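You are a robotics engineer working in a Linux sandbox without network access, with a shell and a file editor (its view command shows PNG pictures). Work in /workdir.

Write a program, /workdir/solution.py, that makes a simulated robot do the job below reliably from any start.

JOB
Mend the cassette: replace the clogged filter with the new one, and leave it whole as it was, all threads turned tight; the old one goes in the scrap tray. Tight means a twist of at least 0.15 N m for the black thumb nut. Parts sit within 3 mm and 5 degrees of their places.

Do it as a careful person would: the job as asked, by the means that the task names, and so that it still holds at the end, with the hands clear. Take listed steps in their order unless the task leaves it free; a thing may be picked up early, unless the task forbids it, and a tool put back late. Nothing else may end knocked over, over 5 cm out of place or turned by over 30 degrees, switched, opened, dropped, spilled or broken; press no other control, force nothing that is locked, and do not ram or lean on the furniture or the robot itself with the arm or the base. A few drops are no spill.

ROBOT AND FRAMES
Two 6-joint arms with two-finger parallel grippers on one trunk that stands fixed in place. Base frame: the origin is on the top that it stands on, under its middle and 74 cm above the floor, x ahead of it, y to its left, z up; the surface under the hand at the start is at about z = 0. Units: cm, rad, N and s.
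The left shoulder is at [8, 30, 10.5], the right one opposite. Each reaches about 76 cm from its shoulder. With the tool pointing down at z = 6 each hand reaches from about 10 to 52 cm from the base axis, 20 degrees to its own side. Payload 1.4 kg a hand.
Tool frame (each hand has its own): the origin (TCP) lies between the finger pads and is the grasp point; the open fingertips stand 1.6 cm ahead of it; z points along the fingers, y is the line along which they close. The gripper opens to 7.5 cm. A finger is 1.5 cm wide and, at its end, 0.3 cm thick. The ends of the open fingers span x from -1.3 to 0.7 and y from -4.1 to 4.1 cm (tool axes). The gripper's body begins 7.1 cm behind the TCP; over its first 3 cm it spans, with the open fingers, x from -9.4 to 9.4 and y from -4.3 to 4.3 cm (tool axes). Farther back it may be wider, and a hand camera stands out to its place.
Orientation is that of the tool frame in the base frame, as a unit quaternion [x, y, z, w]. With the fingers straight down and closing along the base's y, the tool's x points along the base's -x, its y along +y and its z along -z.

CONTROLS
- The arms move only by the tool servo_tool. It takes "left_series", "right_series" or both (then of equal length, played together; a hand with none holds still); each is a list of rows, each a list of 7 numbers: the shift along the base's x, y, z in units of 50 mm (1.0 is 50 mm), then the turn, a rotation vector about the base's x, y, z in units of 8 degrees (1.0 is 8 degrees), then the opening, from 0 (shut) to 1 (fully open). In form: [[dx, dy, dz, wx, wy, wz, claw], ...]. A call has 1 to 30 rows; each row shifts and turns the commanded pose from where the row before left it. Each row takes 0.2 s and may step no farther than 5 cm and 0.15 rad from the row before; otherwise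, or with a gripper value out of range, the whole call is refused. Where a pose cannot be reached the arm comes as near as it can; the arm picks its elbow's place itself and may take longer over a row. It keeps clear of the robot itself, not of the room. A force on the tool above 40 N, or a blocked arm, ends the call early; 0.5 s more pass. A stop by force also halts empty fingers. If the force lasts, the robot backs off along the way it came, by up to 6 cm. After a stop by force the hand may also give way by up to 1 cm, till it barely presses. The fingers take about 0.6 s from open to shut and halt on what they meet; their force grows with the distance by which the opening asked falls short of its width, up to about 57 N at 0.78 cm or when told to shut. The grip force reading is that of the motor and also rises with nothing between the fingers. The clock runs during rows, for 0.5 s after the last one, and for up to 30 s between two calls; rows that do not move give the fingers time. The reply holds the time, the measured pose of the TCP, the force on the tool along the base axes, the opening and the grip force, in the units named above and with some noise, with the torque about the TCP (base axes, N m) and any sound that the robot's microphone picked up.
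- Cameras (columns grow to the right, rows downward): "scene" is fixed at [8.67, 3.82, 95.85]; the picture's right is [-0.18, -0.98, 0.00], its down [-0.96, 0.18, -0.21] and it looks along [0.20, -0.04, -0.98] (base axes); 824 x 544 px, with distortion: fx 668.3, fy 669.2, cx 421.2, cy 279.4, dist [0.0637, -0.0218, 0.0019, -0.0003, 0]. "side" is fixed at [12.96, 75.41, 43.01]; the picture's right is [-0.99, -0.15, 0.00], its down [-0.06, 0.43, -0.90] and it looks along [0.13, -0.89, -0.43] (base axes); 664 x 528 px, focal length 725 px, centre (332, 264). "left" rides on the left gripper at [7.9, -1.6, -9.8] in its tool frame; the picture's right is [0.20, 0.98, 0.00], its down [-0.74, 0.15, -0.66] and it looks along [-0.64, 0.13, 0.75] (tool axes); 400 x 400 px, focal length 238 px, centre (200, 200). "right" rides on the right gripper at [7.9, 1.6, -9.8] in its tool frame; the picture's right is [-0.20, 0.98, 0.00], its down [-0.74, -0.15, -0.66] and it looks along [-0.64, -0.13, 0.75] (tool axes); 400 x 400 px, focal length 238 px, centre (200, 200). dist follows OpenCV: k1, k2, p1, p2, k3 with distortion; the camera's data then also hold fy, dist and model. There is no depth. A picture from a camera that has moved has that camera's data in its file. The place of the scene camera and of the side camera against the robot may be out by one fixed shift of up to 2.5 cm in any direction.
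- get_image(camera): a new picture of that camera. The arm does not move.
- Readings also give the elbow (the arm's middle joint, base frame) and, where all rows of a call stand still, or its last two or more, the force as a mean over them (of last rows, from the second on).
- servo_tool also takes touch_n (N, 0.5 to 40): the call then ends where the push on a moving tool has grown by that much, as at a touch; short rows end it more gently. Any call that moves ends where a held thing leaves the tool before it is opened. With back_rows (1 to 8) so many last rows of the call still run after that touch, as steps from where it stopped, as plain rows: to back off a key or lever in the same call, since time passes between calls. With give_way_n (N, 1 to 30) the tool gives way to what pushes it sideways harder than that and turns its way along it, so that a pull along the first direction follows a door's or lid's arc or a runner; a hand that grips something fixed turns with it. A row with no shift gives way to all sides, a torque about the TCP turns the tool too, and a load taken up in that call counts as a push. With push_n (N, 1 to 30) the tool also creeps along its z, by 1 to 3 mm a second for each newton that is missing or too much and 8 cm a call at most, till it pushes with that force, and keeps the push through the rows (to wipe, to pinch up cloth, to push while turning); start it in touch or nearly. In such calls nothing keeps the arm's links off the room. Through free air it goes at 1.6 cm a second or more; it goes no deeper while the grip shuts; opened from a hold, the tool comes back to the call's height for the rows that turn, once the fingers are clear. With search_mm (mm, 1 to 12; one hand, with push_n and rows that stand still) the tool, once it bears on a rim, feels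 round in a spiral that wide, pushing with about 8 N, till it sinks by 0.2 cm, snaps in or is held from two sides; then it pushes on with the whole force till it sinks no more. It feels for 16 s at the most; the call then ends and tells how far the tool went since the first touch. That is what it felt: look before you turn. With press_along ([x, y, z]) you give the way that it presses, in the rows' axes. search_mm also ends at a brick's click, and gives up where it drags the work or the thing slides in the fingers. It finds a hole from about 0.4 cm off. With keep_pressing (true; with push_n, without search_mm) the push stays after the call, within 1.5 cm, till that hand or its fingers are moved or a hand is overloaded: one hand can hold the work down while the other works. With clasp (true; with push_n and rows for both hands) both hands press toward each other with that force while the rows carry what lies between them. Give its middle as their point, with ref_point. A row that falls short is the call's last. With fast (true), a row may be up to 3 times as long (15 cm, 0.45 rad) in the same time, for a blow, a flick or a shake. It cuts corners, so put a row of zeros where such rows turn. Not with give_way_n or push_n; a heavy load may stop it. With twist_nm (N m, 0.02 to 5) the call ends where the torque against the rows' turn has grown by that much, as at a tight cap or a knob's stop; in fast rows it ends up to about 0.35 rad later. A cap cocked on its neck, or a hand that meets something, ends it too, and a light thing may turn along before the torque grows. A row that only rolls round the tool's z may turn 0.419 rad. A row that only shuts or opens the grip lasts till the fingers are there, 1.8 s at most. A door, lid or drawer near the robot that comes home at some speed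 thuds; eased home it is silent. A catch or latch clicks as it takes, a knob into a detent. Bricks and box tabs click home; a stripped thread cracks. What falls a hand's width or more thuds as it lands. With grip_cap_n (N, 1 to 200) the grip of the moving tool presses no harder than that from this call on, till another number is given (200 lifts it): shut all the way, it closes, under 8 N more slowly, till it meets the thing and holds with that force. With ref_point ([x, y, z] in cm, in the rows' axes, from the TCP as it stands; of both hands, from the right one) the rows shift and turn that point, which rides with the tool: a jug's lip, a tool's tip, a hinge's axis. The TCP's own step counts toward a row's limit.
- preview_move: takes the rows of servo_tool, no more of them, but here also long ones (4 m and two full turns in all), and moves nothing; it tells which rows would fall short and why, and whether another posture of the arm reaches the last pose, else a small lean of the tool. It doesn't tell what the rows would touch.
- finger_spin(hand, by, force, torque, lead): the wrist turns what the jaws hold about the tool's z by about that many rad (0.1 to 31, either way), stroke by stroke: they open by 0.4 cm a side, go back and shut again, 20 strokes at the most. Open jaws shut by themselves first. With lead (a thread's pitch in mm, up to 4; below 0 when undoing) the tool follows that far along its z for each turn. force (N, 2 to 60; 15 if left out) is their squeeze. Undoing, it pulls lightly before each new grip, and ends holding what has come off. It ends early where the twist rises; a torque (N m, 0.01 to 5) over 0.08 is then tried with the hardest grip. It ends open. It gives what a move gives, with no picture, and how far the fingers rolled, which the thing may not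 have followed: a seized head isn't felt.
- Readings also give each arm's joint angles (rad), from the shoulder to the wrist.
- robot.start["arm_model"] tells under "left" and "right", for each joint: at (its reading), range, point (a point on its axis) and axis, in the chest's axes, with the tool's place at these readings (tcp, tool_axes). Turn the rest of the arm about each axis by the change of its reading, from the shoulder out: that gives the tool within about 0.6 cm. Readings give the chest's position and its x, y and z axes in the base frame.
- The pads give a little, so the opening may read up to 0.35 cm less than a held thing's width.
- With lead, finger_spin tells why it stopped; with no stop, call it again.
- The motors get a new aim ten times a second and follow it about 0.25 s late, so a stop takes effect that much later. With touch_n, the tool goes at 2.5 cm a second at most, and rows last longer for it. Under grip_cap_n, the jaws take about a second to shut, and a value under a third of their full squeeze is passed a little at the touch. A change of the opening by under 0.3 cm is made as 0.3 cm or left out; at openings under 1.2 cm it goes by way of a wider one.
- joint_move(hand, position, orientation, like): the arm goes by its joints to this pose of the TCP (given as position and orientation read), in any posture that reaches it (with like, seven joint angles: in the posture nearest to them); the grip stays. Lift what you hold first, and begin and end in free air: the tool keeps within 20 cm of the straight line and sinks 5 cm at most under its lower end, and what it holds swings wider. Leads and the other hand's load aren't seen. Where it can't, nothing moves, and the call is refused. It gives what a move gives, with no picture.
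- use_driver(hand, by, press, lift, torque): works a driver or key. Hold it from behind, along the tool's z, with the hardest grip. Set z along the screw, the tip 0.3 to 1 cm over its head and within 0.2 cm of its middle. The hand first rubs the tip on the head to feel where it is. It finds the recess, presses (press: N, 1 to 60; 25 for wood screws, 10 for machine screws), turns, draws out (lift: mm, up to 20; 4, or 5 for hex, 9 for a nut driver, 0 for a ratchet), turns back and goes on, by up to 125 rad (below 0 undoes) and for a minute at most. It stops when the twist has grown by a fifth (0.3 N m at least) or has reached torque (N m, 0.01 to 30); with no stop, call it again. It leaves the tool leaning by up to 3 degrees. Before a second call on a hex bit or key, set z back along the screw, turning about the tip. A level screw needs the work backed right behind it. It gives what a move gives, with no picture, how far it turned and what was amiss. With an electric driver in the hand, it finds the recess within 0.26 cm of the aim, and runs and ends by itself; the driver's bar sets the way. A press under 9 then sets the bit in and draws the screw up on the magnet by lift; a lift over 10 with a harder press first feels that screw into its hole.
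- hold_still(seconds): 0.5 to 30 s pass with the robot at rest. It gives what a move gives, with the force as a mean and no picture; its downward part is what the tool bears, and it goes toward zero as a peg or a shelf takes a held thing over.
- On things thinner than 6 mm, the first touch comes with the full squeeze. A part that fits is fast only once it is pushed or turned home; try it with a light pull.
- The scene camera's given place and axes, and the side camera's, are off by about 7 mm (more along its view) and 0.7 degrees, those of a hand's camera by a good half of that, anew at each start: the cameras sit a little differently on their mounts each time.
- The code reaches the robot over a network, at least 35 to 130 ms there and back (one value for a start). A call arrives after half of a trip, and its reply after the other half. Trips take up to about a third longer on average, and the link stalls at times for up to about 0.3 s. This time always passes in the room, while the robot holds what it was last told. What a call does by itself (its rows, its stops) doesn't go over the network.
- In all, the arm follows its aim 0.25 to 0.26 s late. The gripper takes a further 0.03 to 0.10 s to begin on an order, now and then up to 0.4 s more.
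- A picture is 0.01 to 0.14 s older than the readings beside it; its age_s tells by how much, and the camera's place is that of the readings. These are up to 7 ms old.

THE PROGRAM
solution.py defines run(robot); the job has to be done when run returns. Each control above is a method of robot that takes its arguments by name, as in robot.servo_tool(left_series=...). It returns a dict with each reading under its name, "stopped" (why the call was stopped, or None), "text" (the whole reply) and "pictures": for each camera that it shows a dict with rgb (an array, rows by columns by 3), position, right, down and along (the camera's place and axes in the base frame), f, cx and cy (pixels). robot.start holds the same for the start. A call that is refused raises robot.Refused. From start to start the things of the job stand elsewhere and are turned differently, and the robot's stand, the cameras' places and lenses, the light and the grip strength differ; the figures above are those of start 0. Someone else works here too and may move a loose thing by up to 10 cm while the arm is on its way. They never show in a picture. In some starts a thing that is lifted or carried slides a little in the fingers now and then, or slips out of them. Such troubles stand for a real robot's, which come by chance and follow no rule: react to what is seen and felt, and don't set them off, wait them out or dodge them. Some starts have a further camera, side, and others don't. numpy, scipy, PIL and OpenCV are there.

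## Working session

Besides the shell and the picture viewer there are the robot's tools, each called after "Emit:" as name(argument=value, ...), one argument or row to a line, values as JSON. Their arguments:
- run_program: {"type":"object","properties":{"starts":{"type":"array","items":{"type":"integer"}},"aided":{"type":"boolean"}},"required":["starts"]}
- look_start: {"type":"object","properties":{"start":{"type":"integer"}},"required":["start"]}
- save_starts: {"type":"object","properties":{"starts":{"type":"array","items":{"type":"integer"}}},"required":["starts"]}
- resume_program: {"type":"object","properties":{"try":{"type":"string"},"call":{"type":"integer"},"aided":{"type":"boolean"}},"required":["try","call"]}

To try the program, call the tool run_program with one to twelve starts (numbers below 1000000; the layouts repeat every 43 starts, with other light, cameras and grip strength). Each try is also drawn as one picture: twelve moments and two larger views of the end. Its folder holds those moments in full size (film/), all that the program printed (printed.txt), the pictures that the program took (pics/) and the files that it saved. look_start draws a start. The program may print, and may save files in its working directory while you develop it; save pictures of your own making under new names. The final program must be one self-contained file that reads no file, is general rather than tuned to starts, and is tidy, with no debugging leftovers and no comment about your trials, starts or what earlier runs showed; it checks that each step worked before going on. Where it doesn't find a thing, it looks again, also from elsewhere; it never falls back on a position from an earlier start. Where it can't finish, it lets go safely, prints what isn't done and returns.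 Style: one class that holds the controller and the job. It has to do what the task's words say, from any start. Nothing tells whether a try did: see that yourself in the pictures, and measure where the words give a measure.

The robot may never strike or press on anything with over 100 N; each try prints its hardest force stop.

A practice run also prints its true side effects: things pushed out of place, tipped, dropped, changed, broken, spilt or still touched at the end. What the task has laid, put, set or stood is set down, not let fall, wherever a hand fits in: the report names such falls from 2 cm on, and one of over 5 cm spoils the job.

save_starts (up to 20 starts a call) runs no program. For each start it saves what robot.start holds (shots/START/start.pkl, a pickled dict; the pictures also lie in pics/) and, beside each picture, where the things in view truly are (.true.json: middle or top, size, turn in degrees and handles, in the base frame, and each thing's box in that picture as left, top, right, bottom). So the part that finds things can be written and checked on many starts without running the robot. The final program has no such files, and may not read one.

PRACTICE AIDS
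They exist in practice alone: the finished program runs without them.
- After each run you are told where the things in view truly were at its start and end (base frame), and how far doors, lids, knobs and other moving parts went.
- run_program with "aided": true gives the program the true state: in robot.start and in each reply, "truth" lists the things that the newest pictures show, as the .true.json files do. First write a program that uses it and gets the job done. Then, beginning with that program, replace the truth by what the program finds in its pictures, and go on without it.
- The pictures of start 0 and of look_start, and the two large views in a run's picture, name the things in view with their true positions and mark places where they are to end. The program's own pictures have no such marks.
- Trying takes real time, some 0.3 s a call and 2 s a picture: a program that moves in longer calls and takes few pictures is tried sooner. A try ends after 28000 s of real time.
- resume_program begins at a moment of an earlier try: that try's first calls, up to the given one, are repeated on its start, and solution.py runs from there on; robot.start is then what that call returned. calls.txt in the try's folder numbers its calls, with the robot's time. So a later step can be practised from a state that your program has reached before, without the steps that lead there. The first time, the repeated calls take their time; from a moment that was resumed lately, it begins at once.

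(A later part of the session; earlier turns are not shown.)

View /workdir/v/m0.png

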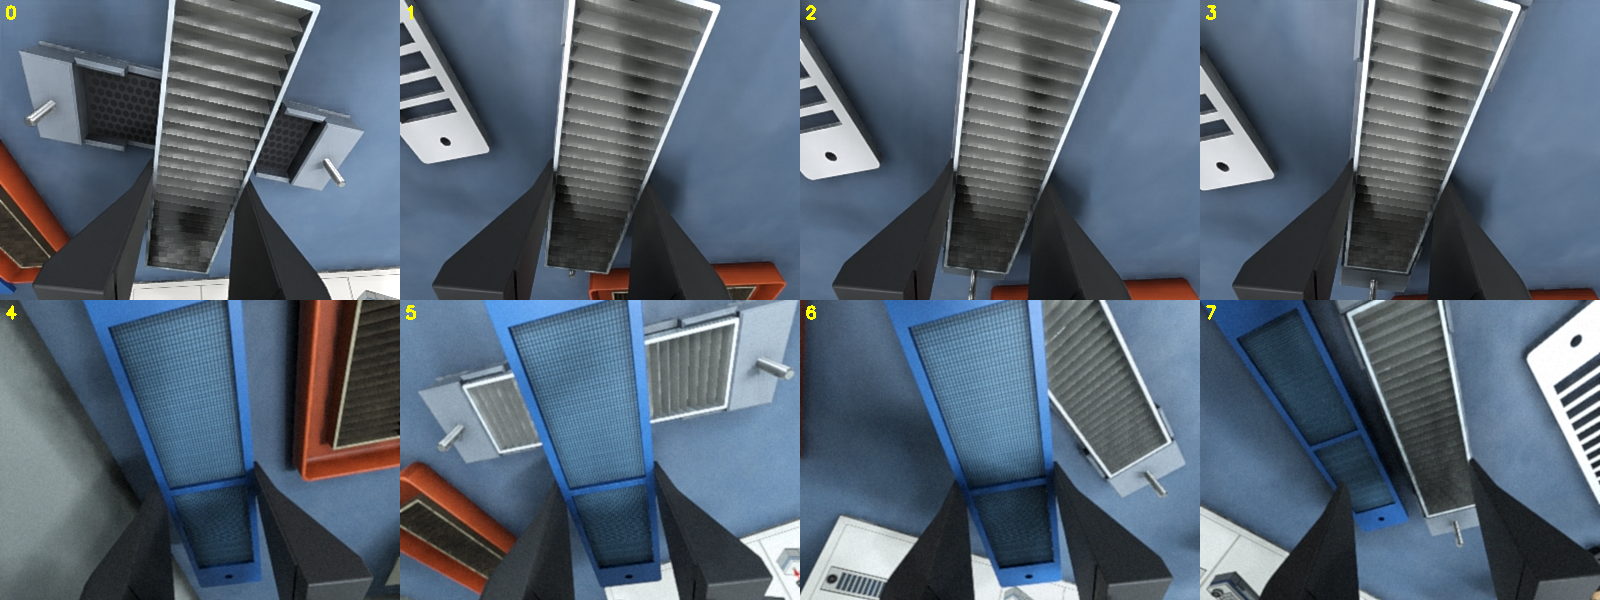

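```bash
cd /workdir; ls; wc -l v/*.py; cat v/0head.py v/1geom.py v/2shape.py
```

```text
__pycache__
pics
runs
shots
solution.py
start0
v
w
    36 v/0head.py
    70 v/1geom.py
   154 v/2shape.py
   240 v/3arm.py
   125 v/4see.py
   125 v/5find.py
   145 v/6plan.py
   217 v/7hand.py
   117 v/8nuts.py
    27 v/9job.py
     9 v/cl.py
    81 v/dev.py
     4 v/ed.py
    32 v/lay.py
    10 v/lib.py
    14 v/ov.py
    30 v/t1.py
    11 v/t10.py
     3 v/t11.py
    21 v/t12.py
    19 v/t13.py
    17 v/t14.py
    38 v/t15.py
     6 v/t16.py
     5 v/t2.py
    14 v/t3.py
    12 v/t4.py
    39 v/t5.py
    20 v/t6.py
    12 v/t7.py
    10 v/t8.py
    16 v/t9.py
     0 v/x0.py
    21 v/x1.py
    16 v/x2.py
    17 v/x3.py
    28 v/x4.py
    23 v/x5.py
    21 v/x6.py
    18 v/x7.py
     9 v/x8.py
  1832 total
"""Replace the clogged filter of the cassette and screw the cassette together again.

Lengths are in cm and angles in rad. Poses are 4x4 matrices in the base frame. The hand cameras
do all the finding; every look also refines a model of how the arm differs from its readings.
"""
import re
from itertools import islice, product
from types import SimpleNamespace

import cv2
import numpy as np
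from scipy.ndimage import map_coordinates

HANDS = ("left", "right")
SIDE = {"left": 1, "right": -1}
OTHER = {"left": "right", "right": "left"}
JOINTS = [0, 1, 3, 4, 5, 6]
CARRY = 8.8                 # height of the TCP at which hand and load clear everything
TIP = 1.55                  # from the TCP to the fingertips
WRIST = (-4.4, 0, -16.6, 1)  # where the last two joint axes meet, in the tool frame
LEVEL_JOINTS = np.array([[1, 0, 0, 0, 0, 0], [0, 1, 0, -1, 0, 0], [0, 0, 1, -1, 0, 0]]).T  # motions that keep the tilt
FRICTION = np.radians([.25, .68, .5, .45, .47, .45])  # by how much a joint trails its command
STUD, STUD_TOP, PITCH = 10.0, 5.6, .1  # the studs' distance from the cassette's middle, height and thread
SEATS = {"frame": 0.0, "clogged filter": 1.1, "new filter": 1.1, "screen": 2.7, "grille": 3.5, "nut": 4.3}
THREAD = 39.0               # the turn of a nut from tight to free
NUT_GRIP = 6.15             # height of the TCP at a tight nut
GRIP = 20                   # the force (N) with which parts are carried
CELL = .5                   # of the map of the table
MAP_X, MAP_Y = np.arange(0, 60, CELL), np.arange(-85, 85, CELL)

# Errors of an arm: base shift and tilt, joint offsets, sag, backlash, camera shift and tilt.
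ERROR_MEAN = np.r_[0, 0, -.25, np.radians([0, -.9, 0, 0, 0, 0, 0, 0, .3, -.1, 1, .85]),
                   np.radians([-.16, -.03, .02, -.06, -.07, -.05]), 0, .05, 0, 0, 0, 0]
ERROR_SPREAD = np.r_[.6, .6, .3, np.radians([.4, .5, 1, 1, 1, 2.5, 2.5, 2.5]),
                     np.radians([.3] * 4 + [.02] * 6), .03, .05, .04, np.radians([.1] * 3)]
ERRORS = len(ERROR_MEAN)


class Trouble(Exception):
    """A step did not work."""


# ---------------------------------------------------------------- geometry

def rotation(vector):
    return cv2.Rodrigues(np.asarray(vector, float))[0]


def pose(position=(0, 0, 0), turn=(0, 0, 0)):
    """A pose from a position and a rotation vector or matrix."""
    out = np.eye(4)
    out[:3, :3] = turn if np.ndim(turn) == 2 else rotation(turn)
    out[:3, 3] = position
    return out


def inverse(a):
    return pose(-a[:3, :3].T @ a[:3, 3], a[:3, :3].T)


def apply(a, points):
    return np.asarray(points) @ a[:3, :3].T + a[:3, 3]


def turn_of(a):
    return cv2.Rodrigues(np.ascontiguousarray(a[:3, :3]))[0].ravel() if np.trace(a[:3, :3]) < 2.99 \
        else np.array([a[2, 1] - a[1, 2], a[0, 2] - a[2, 0], a[1, 0] - a[0, 1]]) / 2


def difference(a, b):
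    """The shift and the turn, in base axes, that take pose b to pose a."""
    return np.r_[a[:3, 3] - b[:3, 3], turn_of(a[:3, :3] @ b[:3, :3].T)]


def wrap(angle, period=2 * np.pi):
    return (angle + period / 2) % period - period / 2


def yaw_of(a):
    return np.arctan2(a[1, 0], a[0, 0])


def flat(x, y, yaw, z=0.0):
    return pose((x, y, z), (0, 0, yaw))


def down(x, y, z, heading):
    """Fingers straight down; the hand's camera looks along the heading."""
    return flat(x, y, heading, z) @ np.diag([-1.0, 1, -1, 1])


def raised(a, height):
    return pose((0, 0, height)) @ a


def at_height(a, z):
    return raised(a, z - a[2, 3])


def project(picture, points):
    """Pixels of points that are given in the camera's frame."""
    return points[..., :2] / np.maximum(points[..., 2:], .1) * picture["f"] + [picture["cx"] - .5, picture["cy"] - .5]


def corners(size):
    return np.array([(x, y, z) for x in (-.5, .5) for y in (-.5, .5) for z in (0, 1)]) * size


# ---------------------------------------------------------------- what the things look like
# An edge point is a row: x, y, z where it faces away from the camera, z where it faces the camera (NaN if
# shading makes it unclear there), outward normal (2), and +1 if the thing's own colour channel is brighter inside than outside.

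def rectangle(length, width, top, bottom=None, sign=1, step=.5, margin=.5, at=(0, 0)):
    rows = []
    for span, reach, along, across in ((length, width, (1, 0), (0, 1)), (width, length, (0, 1), (1, 0))):
        count = int(np.floor((span - 2 * margin) / step)) + 1
        for t in (np.arange(count) - (count - 1) / 2) * step:
            for normal in (np.array(across), -np.array(across)):
                place = np.multiply(along, t) + normal * reach / 2 + at
                rows.append([*place, top, top if bottom is None else bottom, *normal, sign])
    return rows


def circle(radius, top, bottom, sign, count):
    angles = np.arange(count) * 2 * np.pi / count
    return [[radius * c, radius * s, top, bottom, c, s, sign] for c, s in zip(np.cos(angles), np.sin(angles))]


def shape(size, channel, contrast, *edges):
    """A channel weighs red, green and blue; the contrast is that of a clear edge in it."""
    return SimpleNamespace(size=size, channel=np.array(channel, np.float32), contrast=contrast, edges=np.vstack(edges))


SLOT = 1.3  # from one slot of the grille to the next
RED, BLUE = (1, 0, 0), (0, 0, 1)
FILTER = shape((16.8, 5, 1.6), RED, 15, rectangle(16.8, 5, 1.6), rectangle(16.3, 4.5, 1.6, sign=-1))
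NUT = shape((2.6, 2.6, 1.4), BLUE, 15, circle(1.28, 1.4, .6, -1, 48))
SHAPES = {
    "grille": shape((22.8, 5.6, .8), RED, 25, rectangle(22.8, 5.6, .8, np.nan),
                    *(rectangle(.9, 4.2, .8, None, -1, .7, .3, (i * SLOT, 0)) for i in range(-6, 7))),
    "screen": shape((22.8, 5.6, .8), (0, -1, 1), 8, rectangle(22.8, 5.6, .8, np.nan),
                    *(rectangle(8.15, 4.55, .8, None, -1, .4, at=(x, 0)) for x in (-4.29, 4.29))),
    "frame": shape((22.8, 6, 2.7), RED, 12,
                   *(rectangle(2.87, 5.55, 2.7, None, 1, .3, .35, (x, 0)) for x in (-9.9, 9.9)),
                   *(rectangle(3, .41, 2.1, at=(x, y)) for x in (-6.9, 6.9) for y in (-2.76, 2.76)),
                   *(rectangle(9, .41, 1, at=(0, y)) for y in (-2.76, 2.76))),
    "tray": shape((21.5, 10, 2.8), (1, 0, -1), 15, rectangle(21.5, 10, 2.8, margin=1)),
    "clogged filter": FILTER, "new filter": FILTER, "left nut": NUT, "right nut": NUT,
}

# Straight outlines of the open fingers as the left camera sees them: from, to, side, points.
FINGER_LINES = np.array([
    [.70, -2.43, -5.22, .69, -.68, -1.01, -1, 14], [.66, -.65, -.5, .65, -.36, 1.15, -1, 5],
    [.66, -.22, 1.56, .64, -.08, 1.54, -1, 2], [-.76, .04, 1.07, -6.16, -.3, -4.88, -1, 18],
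    [-5.07, .2, -3.69, -.81, -.04, 1.08, 1, 14], [-.45, -.01, 1.45, .3, 0, 1.53, 1, 3],
    [.64, .08, 1.54, .66, .22, 1.56, 1, 2], [.67, .34, 1.15, .66, .77, -1.15, 1, 7],
    [.67, .92, -1.54, .68, 2.23, -4.69, 1, 12], [.59, 2.39, -4.95, .56, 2.44, -6.7, 1, 8],
    [.07, -2.5, -7.05, .05, -.37, -7.05, 0, 8]])
FINGER_HULL = np.array([(x, y, 1.65) for x in (.75, -.7) for y in (-.15, .35)] + [(.75, 1, -1.4)]
                       + [(x, y, z) for x in (.75, -6.4) for y in (-.5, 2.6) for z in (-5, -7.2)])
BODY_HULL = np.array([(x, y, z) for x in (-8, 3) for y in (-6, 6) for z in (-7, -18)])
HAND_OUTLINE = np.array([(-9, -5, -8), (-9, 5, -8), (3, -6, -8), (3, 6, -8), (10.5, -2.5, -10), (10.5, 2.5, -10)])
LEFT_CAMERA = pose((7.865, -1.627, -9.766), rotation(turn_of(np.array(
    [[.2026, -.7385, -.6431], [.9793, .1531, .1327], [0, -.6566, .7542]]))))


def chroma(rgb):
    """The colour without its brightness: green and blue against red."""
    logs = np.log(cv2.GaussianBlur(rgb.astype(np.float32), (0, 0), 1.5) + 4)
    return logs[..., 1:] - logs[..., :1]


def hide(mask, picture, points):
    """Marks the hull of points (camera frame) in a mask."""
    hull = cv2.convexHull(np.clip(project(picture, points), -3000, 3000).astype(np.int32))
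    cv2.fillConvexPoly(mask, hull, 1)
    cv2.polylines(mask, [hull], True, 1, 3)


def find_edges(image, picture, points, tangents, outward, reach):
    """Looks across each expected edge (camera frame) for the steepest fall in brightness.

    Returns the pixels, their normals, how far along them the edge lies, and its strength.
    """
    pixels = project(picture, points)
    along = project(picture, points + .01 * tangents) - pixels
    along /= np.linalg.norm(along, axis=1)[:, None] + 1e-12
    normals = along[:, ::-1] * (-1, 1)
    normals *= np.sign(((project(picture, points + .01 * outward) - pixels) * normals).sum(1))[:, None]
    steps = np.arange(-reach - 1, reach + 1.01, .25)
    samples = pixels[:, None, None] + normals[:, None, None] * steps[:, None, None] + along[:, None, None] * np.c_[[-1, 0, 1]]
    profile = map_coordinates(image, [samples[..., 1], samples[..., 0]], order=1, mode="nearest").mean(2)
    fall, steps = profile[:, :-4] - profile[:, 4:], steps[2:-2]
    best = (fall * np.exp(-.5 * (steps / reach) ** 2))[:, 2:-2].argmax(1) + 2
    before, peak, after = (fall[np.arange(len(best)), best + k] for k in (-2, 0, 2))
    offsets = steps[best] + .5 * np.clip(.5 * (before - after) / np.minimum(before - 2 * peak + after, -1e-6), -1, 1)
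    return pixels, normals, offsets, peak


def fit_edges(image, picture, hidden, edges_at, guess, spread, reaches, contrast, start=None):
    """Fits a pose (camera frame) to edges in an image, given a guess with a 6x6 covariance.

    edges_at(eye) gives points, tangents and normals towards the dark, all in the thing's frame.
    """
    change, weight = np.zeros(7), np.zeros((7, 7))
    weight[:6, :6], weight[6, 6] = np.linalg.inv(spread), 4.0
    if start is not None:
        change[:6] = difference(inverse(guess) @ start, np.eye(4))
    for reach in reaches:
        now = guess @ pose(change[:3], change[3:6])
        points, tangents, outward = edges_at(inverse(now)[:3, 3])
        pixels, normals, offsets, strength = find_edges(
            image, picture, apply(now, points), tangents @ now[:3, :3].T, outward @ now[:3, :3].T, reach)
        cells = np.clip(np.rint(pixels), 0, np.array(hidden.shape[::-1]) - 1).astype(int)
        shown = ~hidden[cells[:, 1], cells[:, 0]]
        targets = (pixels * normals).sum(1) + offsets
        for _ in range(4):
            now = guess @ pose(change[:3], change[3:6])
            seen = apply(now, points)
            depth = np.maximum(seen[:, 2:], .1)
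            misses = targets - (project(picture, seen) * normals).sum(1) - change[6]
            slope = picture["f"] * np.c_[normals, -(normals * seen[:, :2]).sum(1)[:, None] / depth] / depth @ now[:3, :3]
            jacobian = np.c_[slope, np.cross(points, slope), np.ones(len(points))]
            trust = shown * np.clip(strength / contrast - .2, 0, 1) / (1 + (misses / (.3 * reach)) ** 2) ** 2 / (.25 * reach) ** 2
            information = jacobian.T @ (jacobian * trust[:, None]) + weight
            change += np.linalg.solve(information, jacobian.T @ (trust * misses) - weight @ change)
    matched = shown & (np.abs(misses) < .9) & (strength > .3 * contrast)
    return SimpleNamespace(pose=guess @ pose(change[:3], change[3:6]), change=change[:6], shown=shown, matched=matched,
                           spread=np.linalg.inv(information)[:6, :6], share=matched.sum() / max(shown.sum(), 1),
                           surprise=change[:6] @ weight[:6, :6] @ change[:6])


def outline(edges, eye):
    """Points, tangents and normals towards the dark of a thing's edges as seen from the eye."""
    facing = ((eye[:2] - edges[:, :2]) * edges[:, 4:6]).sum(1) > 0
    heights = np.where(facing, edges[:, 3], edges[:, 2])
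    edges, heights = edges[np.isfinite(heights)], heights[np.isfinite(heights)]
    return (np.c_[edges[:, :2], heights], np.c_[-edges[:, 5], edges[:, 4], 0 * heights],
            np.c_[edges[:, 4:6] * edges[:, 6:], 0 * heights])


def camera_on_hand(picture, hand):
    """Measures where a hand's camera sits in the tool frame, from a picture of the open fingers."""
    blue = picture["rgb"][:, ::SIDE[hand], 2].astype(np.float32)
    points, tangents = [], []
    for line in FINGER_LINES:
        for t in np.linspace(0, 1, int(line[7])):
            points.append(line[:3] * (1 - t) + line[3:6] * t + (0, 3.75 * line[6], 0))
            tangents.append((line[3:6] - line[:3]) / np.linalg.norm(line[3:6] - line[:3]))
    points, tangents = apply(inverse(LEFT_CAMERA), points), np.array(tangents) @ LEFT_CAMERA[:3, :3]
    outward = np.cross(points, tangents)
    normals = outward[:, :2] / np.linalg.norm(outward[:, :2], axis=1)[:, None]
    rise = np.dstack(np.gradient(cv2.GaussianBlur(np.log(blue + 10), (0, 0), 1.5))[::-1])
    shifts = np.mgrid[-.8:.81:.08, -.8:.81:.08, -1.5:1.51:.15].reshape(3, -1).T
    cells = np.clip(np.rint(project(picture, points + shifts[:, None])), 0, len(blue) - 1).astype(int)
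    scores = np.clip(-(rise[cells[..., 1], cells[..., 0]] * normals).sum(2), -.03, .08).sum(1)
    fit = fit_edges(blue, picture, np.zeros(blue.shape, bool), lambda eye: (points, tangents, outward),
                    pose(shifts[scores.argmax()]), np.diag([.3, .3, .5, .0045, .0045, .0045]) ** 2, (4, 3, 2, 1.5, 1.5), 20)
    camera = LEFT_CAMERA @ inverse(fit.pose)
    return np.diag([1, SIDE[hand], 1, 1]) @ camera @ np.diag([SIDE[hand], 1, 1, 1]), fit.share
```

```bash
cd /workdir; cat v/3arm.py v/4see.py
```

```text
class CassetteJob:
    def __init__(self, robot):
        self.robot = robot
        self.reading = robot.start
        self.arms = {hand: self.new_arm(hand, i) for i, hand in enumerate(HANDS)}
        self.things = {name: SimpleNamespace(name=name, shape=shape, level=0.0,
                                             slot=slice(2 * ERRORS + 3 * i, 2 * ERRORS + 3 * i + 3))
                       for i, (name, shape) in enumerate(SHAPES.items())}
        self.stack = [self.things[name] for name in ("frame", "clogged filter", "screen", "grille")]
        for thing in self.stack:
            thing.level = SEATS[thing.name]
        self.undone = dict.fromkeys(HANDS, 0.0)  # how far each nut has been unscrewed
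        self.loose = []  # the things known to lie about on their own
        self.votes = np.zeros((len(MAP_Y), len(MAP_X)))  # above 0 where the table is bare but for those
        # One estimate holds the errors of both arms and x, y and yaw of every thing.
        self.state = np.r_[ERROR_MEAN, ERROR_MEAN, np.zeros(3 * len(SHAPES))]
        self.doubt = np.diag(np.r_[ERROR_SPREAD, ERROR_SPREAD, np.ones(3 * len(SHAPES))] ** 2)
        self.take_reading(robot.start)

    # ------------------------------------------------------------ the arms

    def new_arm(self, hand, index):
        model, picture = self.reading["arm_model"][hand], self.reading["pictures"][hand]
        chest = pose(self.reading["chest position"], np.array(self.reading["chest axes"]).T)
        axes = np.array(model["axis"])[JOINTS] @ chest[:3, :3].T
        tool = pose(model["tcp"], rotation(turn_of(np.array(model["tool_axes"]).T)))
        at = np.array(model["at"])[JOINTS]
        return SimpleNamespace(
            at=at, q=at, limits=np.array(model["range"])[JOINTS], points=apply(chest, model["point"])[JOINTS],
            axes=axes / np.linalg.norm(axes, axis=1)[:, None], tool=chest @ tool,
            errors=slice(index * ERRORS, (index + 1) * ERRORS), slack=np.zeros(6), lag=np.zeros(6),
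            lens=picture, camera=camera_on_hand(picture, hand)[0], gap=7.5, held=None, grasp=None,
            resting=False, clamping=False, table_colour=None, bound=abs(model["point"][0][1]) + 13.5)

    def chain(self, hand, q):
        """The tool's pose as the readings give it at these joint angles, and its Jacobian."""
        arm, frame, points, axes = self.arms[hand], np.eye(4), [], []
        for point, axis, angle in zip(arm.points, arm.axes, q - arm.at):
            points.append(apply(frame, point))
            axes.append(frame[:3, :3] @ axis)
            turn = rotation(axis * angle)
            frame = frame @ pose(point - turn @ point, turn)
        tool = frame @ arm.tool
        return tool, np.c_[np.cross(axes, tool[:3, 3] - points), axes].T

    def tool(self, hand, q=None, slack=None, state=None):
        """Where the tool truly is."""
        arm = self.arms[hand]
        q = arm.q if q is None else q
        errors = (self.state if state is None else state)[arm.errors]
        sag = np.r_[0, errors[11:15], 0] * -self.chain(hand, q)[1][2] / 30
        play = errors[15:21] * (arm.slack if slack is None else slack)
        base = pose(arm.points[0] + errors[:3], (errors[3], errors[4], 0)) @ pose(-arm.points[0])
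        return base @ self.chain(hand, q + errors[5:11] + sag + play)[0]

    def eye(self, hand, q=None, slack=None, state=None):
        """Where the hand's camera truly is."""
        errors = (self.state if state is None else state)[self.arms[hand].errors]
        return self.tool(hand, q, slack, state) @ self.arms[hand].camera @ pose(errors[21:24], errors[24:27])

    def roll_for(self, hand, goal):
        """The roll joint's angle, roughly, for a pose with the fingers down."""
        x, y = (goal @ WRIST)[:2] - self.arms[hand].points[0, :2]
        return wrap(yaw_of(-goal) - np.arctan2(y, x))

    def joints_for(self, hand, goal, near=None, slack=np.zeros(6)):
        """Joint angles that truly put the tool at the goal, or None."""
        arm, roll = self.arms[hand], self.roll_for(hand, goal)
        x, y = (goal @ WRIST)[:2] - arm.points[0, :2]
        q = np.array([-np.arctan2(y, x) * SIDE[hand], .3, 1.7, 1.1, 1.57, roll * SIDE[hand]]) if near is None else near
        scale = np.repeat([1, 20], 3)
        for _ in range(14):
            miss = difference(goal, self.tool(hand, q, slack)) * scale
            if np.abs(miss).max() < .004:
                return q
            jacobian = self.chain(hand, q)[1] * scale[:, None]
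            step = np.linalg.solve(jacobian.T @ jacobian + .2 * np.eye(6), jacobian.T @ miss)
            q = q + step * min(1, .5 / np.abs(step).max())
        return None

    def room(self, hand, goal, load=()):
        """How far (rad) the joints stay from their limits at the goal.

        Below 0 it is out of reach, or takes the hand or its load too near the mast or past the table's side.
        """
        arm = self.arms[hand]
        wrist = (goal @ WRIST)[:2]
        outward = wrist - arm.points[0, :2]
        points = np.vstack([apply(goal, np.vstack([HAND_OUTLINE, *load]))[:, :2], wrist + 13 * outward / np.linalg.norm(outward)])
        if (points[:, 1] * SIDE[hand]).max() > arm.bound or np.linalg.norm(points, axis=1).min() < 8.5:
            return -1.0
        q = self.joints_for(hand, goal)
        return -1.0 if q is None else min((q - arm.limits[:, 0]).min(), (arm.limits[:, 1] - q).min())

    def take_reading(self, reply):
        self.reading = reply
        for hand, arm in self.arms.items():
            q = np.array(reply[hand + "_joint angles"])[JOINTS]
            tool, jacobian = self.chain(hand, q)
            jacobian = jacobian[:3]
            q = q + jacobian.T @ np.linalg.solve(jacobian @ jacobian.T + 900 * np.eye(3), reply[hand + "_position"] - tool[:3, 3])
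            moved = q - arm.q
            arm.slack = np.clip(arm.slack + moved / .003, -1, 1)
            arm.q, arm.lag = q, arm.lag - moved
            offsets = np.arange(5, 11) + arm.errors.start
            self.doubt[offsets, offsets] += 1e-6 * np.abs(moved)

    def rows(self, hand, commands, stride=1):
        """The rows that command these joint angles, more than one where a step is too long."""
        arm, rows = self.arms[hand], []
        last = self.chain(hand, arm.q + arm.lag)[0]
        for q in commands:
            command = self.chain(hand, q)[0]
            step = difference(command, last)
            step[:3] = command[:3, 3].round(2) - last[:3, 3].round(2)
            parts = 1 + int(max(np.linalg.norm(step[:3]) / 4.5, np.linalg.norm(step[3:]) / .145) / stride)
            rows += [[*map(float, step[:3] / 5 / parts), *map(float, np.degrees(step[3:]) / 8 / parts), arm.gap / 7.5]] * parts
            last = command
        return rows

    def play(self, hand, commands, **options):
        """Commands joint angles. Returns why the arm stopped short, if it did."""
        arm, rows = self.arms[hand], self.rows(hand, commands, 3 if "fast" in options else 1)
        for i in range(0, len(rows), 30):
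            self.take_reading(self.robot.servo_tool(**{hand + "_series": rows[i:i + 30]}, **options))
            stop = self.reading["stopped"] or next((self.reading[key] for key in self.reading if "out of reach" in key), None)
            if stop:
                break
        arm.lag = np.zeros(6) if stop else commands[-1] - arm.q
        if arm.held and self.reading[hand + "_finger_gap"] < arm.held.shape.size[1] - .8:
            self.lose(hand)
        return stop

    def passable(self, hand, path):
        """Through how many of these joint angles the arm can go before it would meet the robot itself."""
        reply = self.robot.preview_move(**{hand + "_series": self.rows(hand, path, 99)})
        short = re.search(r"fall short: rows? (\d+)", reply["text"])
        return int(short.group(1)) - 1 if short else len(path)

    def follow(self, hand, path, **options):
        """Moves through joint angles and leads every joint by its friction."""
        arm, commands = self.arms[hand], []
        before, lead = arm.q, arm.lag
        for q in path:
            push = np.clip((q - before) / .002, -1, 1)
            before, lead = q, np.clip(lead + 1.7 * FRICTION * push, -.85 * FRICTION, .85 * FRICTION)
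            commands.append(q + lead)
        return self.play(hand, commands, **options)

    def wiggle(self, hand, path):
        """Moves through joint angles with a slight wiggle that frees the joints, and lets it die away."""
        pattern = FRICTION * (1, 1, -1, 1, 1, 1)
        strengths = [2.5] * len(path) + list(np.linspace(2.5, .8, 6)) + [0]
        return self.play(hand, [path[min(i, len(path) - 1)] + (-1) ** i * strength * pattern for i, strength in enumerate(strengths)])

    def set_gap(self, hand, gap, force=200):
        arm = self.arms[hand]
        arm.gap = float(gap)
        self.play(hand, [arm.q + arm.lag] * 2, grip_cap_n=force)
        return self.reading[hand + "_finger_gap"]

    def line(self, hand, goal, step=2.5):
        """Joint angles along which the wrist goes straight to the goal."""
        arm = self.arms[hand]
        end = self.joints_for(hand, goal)
        if end is None or (end < arm.limits[:, 0]).any() or (end > arm.limits[:, 1]).any():
            raise Trouble(f"the {hand} hand cannot reach {goal[:3, 3].round()}")
        change = end - arm.q
        first, last = (self.chain(hand, q)[0] @ WRIST for q in (arm.q, end))
        count = 1 + int(np.linalg.norm(last - first) / step + abs(change[5]) / .25 + abs(change[1:4].sum()) / .1)
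        path = []
        for t in np.arange(1, count + 1) / count:
            q = arm.q + t * change
            for _ in range(3):
                tool, jacobian = self.chain(hand, q)
                wrist = (tool @ WRIST)[:3]
                slope = (jacobian[:3] + np.cross(jacobian[3:].T, wrist - tool[:3, 3]).T) @ LEVEL_JOINTS
                q = q + LEVEL_JOINTS @ np.linalg.solve(slope, (first + t * (last - first))[:3] - wrist)
            path.append(q)
        return path

    def move(self, hand, goal, step=2.5):
        stop = self.follow(hand, self.line(hand, goal, step))
        if stop:
            raise Trouble(f"the {hand} hand was stopped: {stop}")

    def settle(self, hand, goal, within=.1):
        """Brings the tool exactly to a pose nearby, in free air. Returns how far off it stays."""
        arm, gain = self.arms[hand], 1.0
        for _ in range(6):
            self.wiggle(hand, [arm.q + gain * (self.line(hand, goal)[-1] - arm.q)])
            arm.lag, gain = np.zeros(6), .8
            miss = np.linalg.norm(difference(goal, self.tool(hand)) * (1, 1, .7, 4, 4, 8))
            if miss < within:
                break
        return miss

    def leaning(self, hand, goal, angle):
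        """The pose with the fingers leaning away from the arm's base, which lengthens its reach."""
        x, y = goal[:2, 3] - self.arms[hand].points[0, :2]
        return pose(goal[:3, 3], rotation(np.array([y, -x, 0]) * angle / np.hypot(x, y)) @ goal[:3, :3])

    def overhead(self, hand, goal, spacious=False):
        """A reachable pose at carrying height over a pose; if spacious, also where a long load has room to turn."""
        x, y, z = goal[:3, 3]
        if spacious:
            x = np.clip(x, 23.5, 35)
        for angle in np.arange(0, .4, .04):
            height = max(z, CARRY + (9 * angle if self.arms[hand].held else 0))
            stop = self.leaning(hand, pose((x, y, height), goal[:3, :3]), angle)
            if self.room(hand, stop) > .02:
                return stop
        return None

    def travel(self, hand, goal):
        """Goes up, across and down to a pose, with the other arm out of the way."""
        arm, other = self.arms[hand], self.arms[OTHER[hand]]
        if not (other.resting or other.clamping):
            self.rest(OTHER[hand])
        arm.resting = False
        self.cross(hand, goal)

    def cross(self, hand, goal):
        here, held = self.tool(hand), self.arms[hand].held
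        if np.linalg.norm(difference(goal, here) * (1, 1, 0, 0, 0, 10)) > .7:
            spacious = bool(held) and held.shape.size[0] > 5
            for stop in (self.overhead(hand, here), self.overhead(hand, here, spacious),
                         self.overhead(hand, goal, spacious), self.overhead(hand, goal)):
                if stop is not None and all(np.linalg.norm(difference(stop, other) * (1, 1, 1, 0, 0, 10)) > .6
                                            for other in (goal, self.tool(hand))):
                    self.move(hand, stop)
        self.move(hand, goal)

    def rest(self, hand):
        arm = self.arms[hand]
        if not arm.resting:
            self.cross(hand, down(25, arm.points[0, 1], 12, 0))
            arm.resting = True

    # ------------------------------------------------------------ seeing

    def hulls(self, hand, load=True):
        """Convex hulls, in the tool frame, of a hand's fingers and its load."""
        arm = self.arms[hand]
        fingers = [(FINGER_HULL + (0, self.reading[hand + "_finger_gap"] / 2, 0)) * (1, side, 1) for side in (-1, 1)]
        return fingers + ([apply(arm.grasp, corners(arm.held.shape.size))] if load and arm.held else [])

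    def blind_spots(self, hand, load=True):
        """The pixels of a hand's camera that the hand itself and its load hide."""
        arm = self.arms[hand]
        hidden = np.ones(arm.lens["rgb"].shape[:2], np.uint8)
        hidden[3:310, 3:-3] = 0
        for hull in self.hulls(hand, load):
            hide(hidden, arm.lens, apply(inverse(arm.camera), hull))
        return hidden

    def photograph(self, hand):
        """A view through a hand's camera. It also measures anew how the hand holds its load."""
        arm, other = self.arms[hand], OTHER[hand]
        picture = self.robot.get_image(camera=hand)["pictures"][hand]
        view = SimpleNamespace(hand=hand, picture=picture, rgb=picture["rgb"], q=arm.q, slack=arm.slack,
                               hidden=self.blind_spots(hand, False) > 0)
        if arm.held:
            self.measure_grasp(view)
        hidden, across = self.blind_spots(hand), inverse(self.eye(hand)) @ self.tool(other)
        for hull in self.hulls(other) + [BODY_HULL]:
            if (apply(across, hull)[:, 2] > 1).all():
                hide(hidden, picture, apply(across, hull))
        view.hidden = hidden > 0
        return view

    def measure_grasp(self, view):
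        arm = self.arms[view.hand]
        camera, length = inverse(self.tool(view.hand)) @ self.eye(view.hand), arm.held.shape.size[0]
        spread = np.diag([.8, .08, .3, .015, .1, .015] if length > 5 else [.3, .03, .03, .005, .005, .001]) ** 2
        starts = [pose((shift * length, 0, 0), (0, pitch, 0)) @ arm.grasp for shift in (0, -.057, .057) for pitch in (0, -.1, .1)]
        guess = inverse(camera) @ arm.grasp
        fit = max((self.fit(view, arm.held, guess, spread, inverse(camera) @ start) for start in starts),
                  key=lambda fit: fit.share - .002 * fit.surprise)
        view.load_seen = fit.share > .7
        if view.load_seen:
            arm.grasp = camera @ fit.pose

    def place_of(self, thing, state=None):
        return flat(*(self.state if state is None else state)[thing.slot], thing.level)

    def suppose(self, thing, place, cm, rad):
        """Forgets what was known of a thing's place and takes this one, with its uncertainty."""
        self.state[thing.slot] = *place[:2, 3], yaw_of(place)
        self.doubt[thing.slot, :] = self.doubt[:, thing.slot] = 0
        self.doubt[thing.slot, thing.slot] = np.diag([cm, cm, rad]) ** 2

    def anchor(self, thing):
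        """Makes a thing's present place the reference for both arms and all other things."""
        self.doubt -= self.doubt[:, thing.slot] @ np.linalg.solve(self.doubt[thing.slot, thing.slot], self.doubt[thing.slot]) * .999

    def expect(self, view, thing, place=None):
        """The thing's pose in the camera's frame, its slope against the estimate, and its covariance."""
        def relative(state):
            return inverse(self.eye(view.hand, view.q, view.slack, state)) @ (self.place_of(thing, state) if place is None else place)

        guess, slope = relative(self.state), np.zeros((6, len(self.state)))
        for i in np.r_[self.arms[view.hand].errors, thing.slot]:
            state = self.state.copy()
            state[i] += 1e-4
            slope[:, i] = difference(inverse(guess) @ relative(state), np.eye(4)) / 1e-4
        return guess, slope, slope @ self.doubt @ slope.T + np.diag([.025, .025, .03, .003, .002, .001]) ** 2

    def fit(self, view, thing, guess, spread, start=None):
        shape = thing.shape
        return fit_edges(view.rgb @ shape.channel, view.picture, view.hidden, lambda eye: outline(shape.edges, eye),
                         guess, spread, (6, 4, 3, 2, 1.5, 1.5), shape.contrast, start)

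    def learn(self, fit, guess, slope, spread):
        """Takes a fitted pose into the estimate."""
        gain = self.doubt @ slope.T @ np.linalg.inv(spread)
        self.state += gain @ difference(inverse(guess) @ fit.pose, np.eye(4))
        self.doubt -= gain @ (spread - fit.spread) @ gain.T
        self.doubt = (self.doubt + self.doubt.T) / 2

    def ground(self, view, image, level, xs, ys):
        """An image redrawn from above on a level plane; hidden places are NaN."""
        points = np.dstack([*np.meshgrid(xs, ys), np.full((len(ys), len(xs)), level)])
        seen = apply(inverse(self.eye(view.hand, view.q, view.slack)), points)
        pixels = np.where(seen[..., 2:] > 1, project(view.picture, seen), -9).astype(np.float32)
        image = np.where(view.hidden.reshape(view.hidden.shape + (1,) * (image.ndim - 2)), np.nan, image)
        return cv2.remap(image.astype(np.float32), pixels[..., 0], pixels[..., 1], cv2.INTER_LINEAR,
                         borderMode=cv2.BORDER_CONSTANT, borderValue=(np.nan,) * 3)

    def candidates(self, view, thing, middle, radius):
        """The places around a point at which the thing's edges match the picture best."""
        edges, eye = thing.shape.edges, self.eye(view.hand, view.q, view.slack)[:3, 3]
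        cell, yaws = (.2, np.arange(0, np.pi, .06)) if thing.shape.size[0] > 5 else (.12, [0])
        edges = np.nan_to_num(edges[::1 + 2 * (len(edges) // 160)])
        inner, pad = int(radius / cell), int(np.hypot(*thing.shape.size[:2]) / 2 / cell) + 2
        offsets = np.arange(-inner - pad, inner + pad + 1) * cell
        xs, ys = middle[0] + offsets, middle[1] + offsets
        image, slopes = view.rgb @ thing.shape.channel, {}
        for z in np.unique(edges[:, 2:4]):
            plan = cv2.GaussianBlur(self.ground(view, image, thing.level + z, xs, ys), (5, 5), .9)
            gy, gx = np.nan_to_num(np.gradient(plan))
            slopes[z] = np.array([gx, gy]) / np.sqrt(gx ** 2 + gy ** 2 + 25)
        size = 2 * inner + 1
        best, best_yaw = np.full((size, size), -1.0), np.zeros((size, size))
        for yaw in yaws:
            turn, answers, score = rotation((0, 0, yaw))[:2, :2], {}, np.zeros((size, size), np.float32)
            for edge in edges:
                key = tuple(edge[2:])
                if key not in answers:
                    nx, ny = (turn @ edge[4:6]).tolist()
                    facing = (eye[0] - xs) * nx + ((eye[1] - ys) * ny)[:, None] > 0
                    near, far = (-float(edge[6]) * (slopes[z][0] * nx + slopes[z][1] * ny) for z in (edge[3], edge[2]))
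                    answers[key] = np.maximum(np.where(facing, near, far), -.3)
                i, j = np.rint(turn @ edge[:2] / cell).astype(int) + pad
                score += answers[key][j:j + size, i:i + size]
            best_yaw[score > best] = yaw
            best = np.maximum(best, score)
        found = []
        for _ in range(4):
            j, i = np.unravel_index(best.argmax(), best.shape)
            found.append(flat(xs[i + pad], ys[j + pad], best_yaw[j, i], thing.level))
            cv2.circle(best, (int(i), int(j)), int(.8 / cell), -2, -1)
        return found
```

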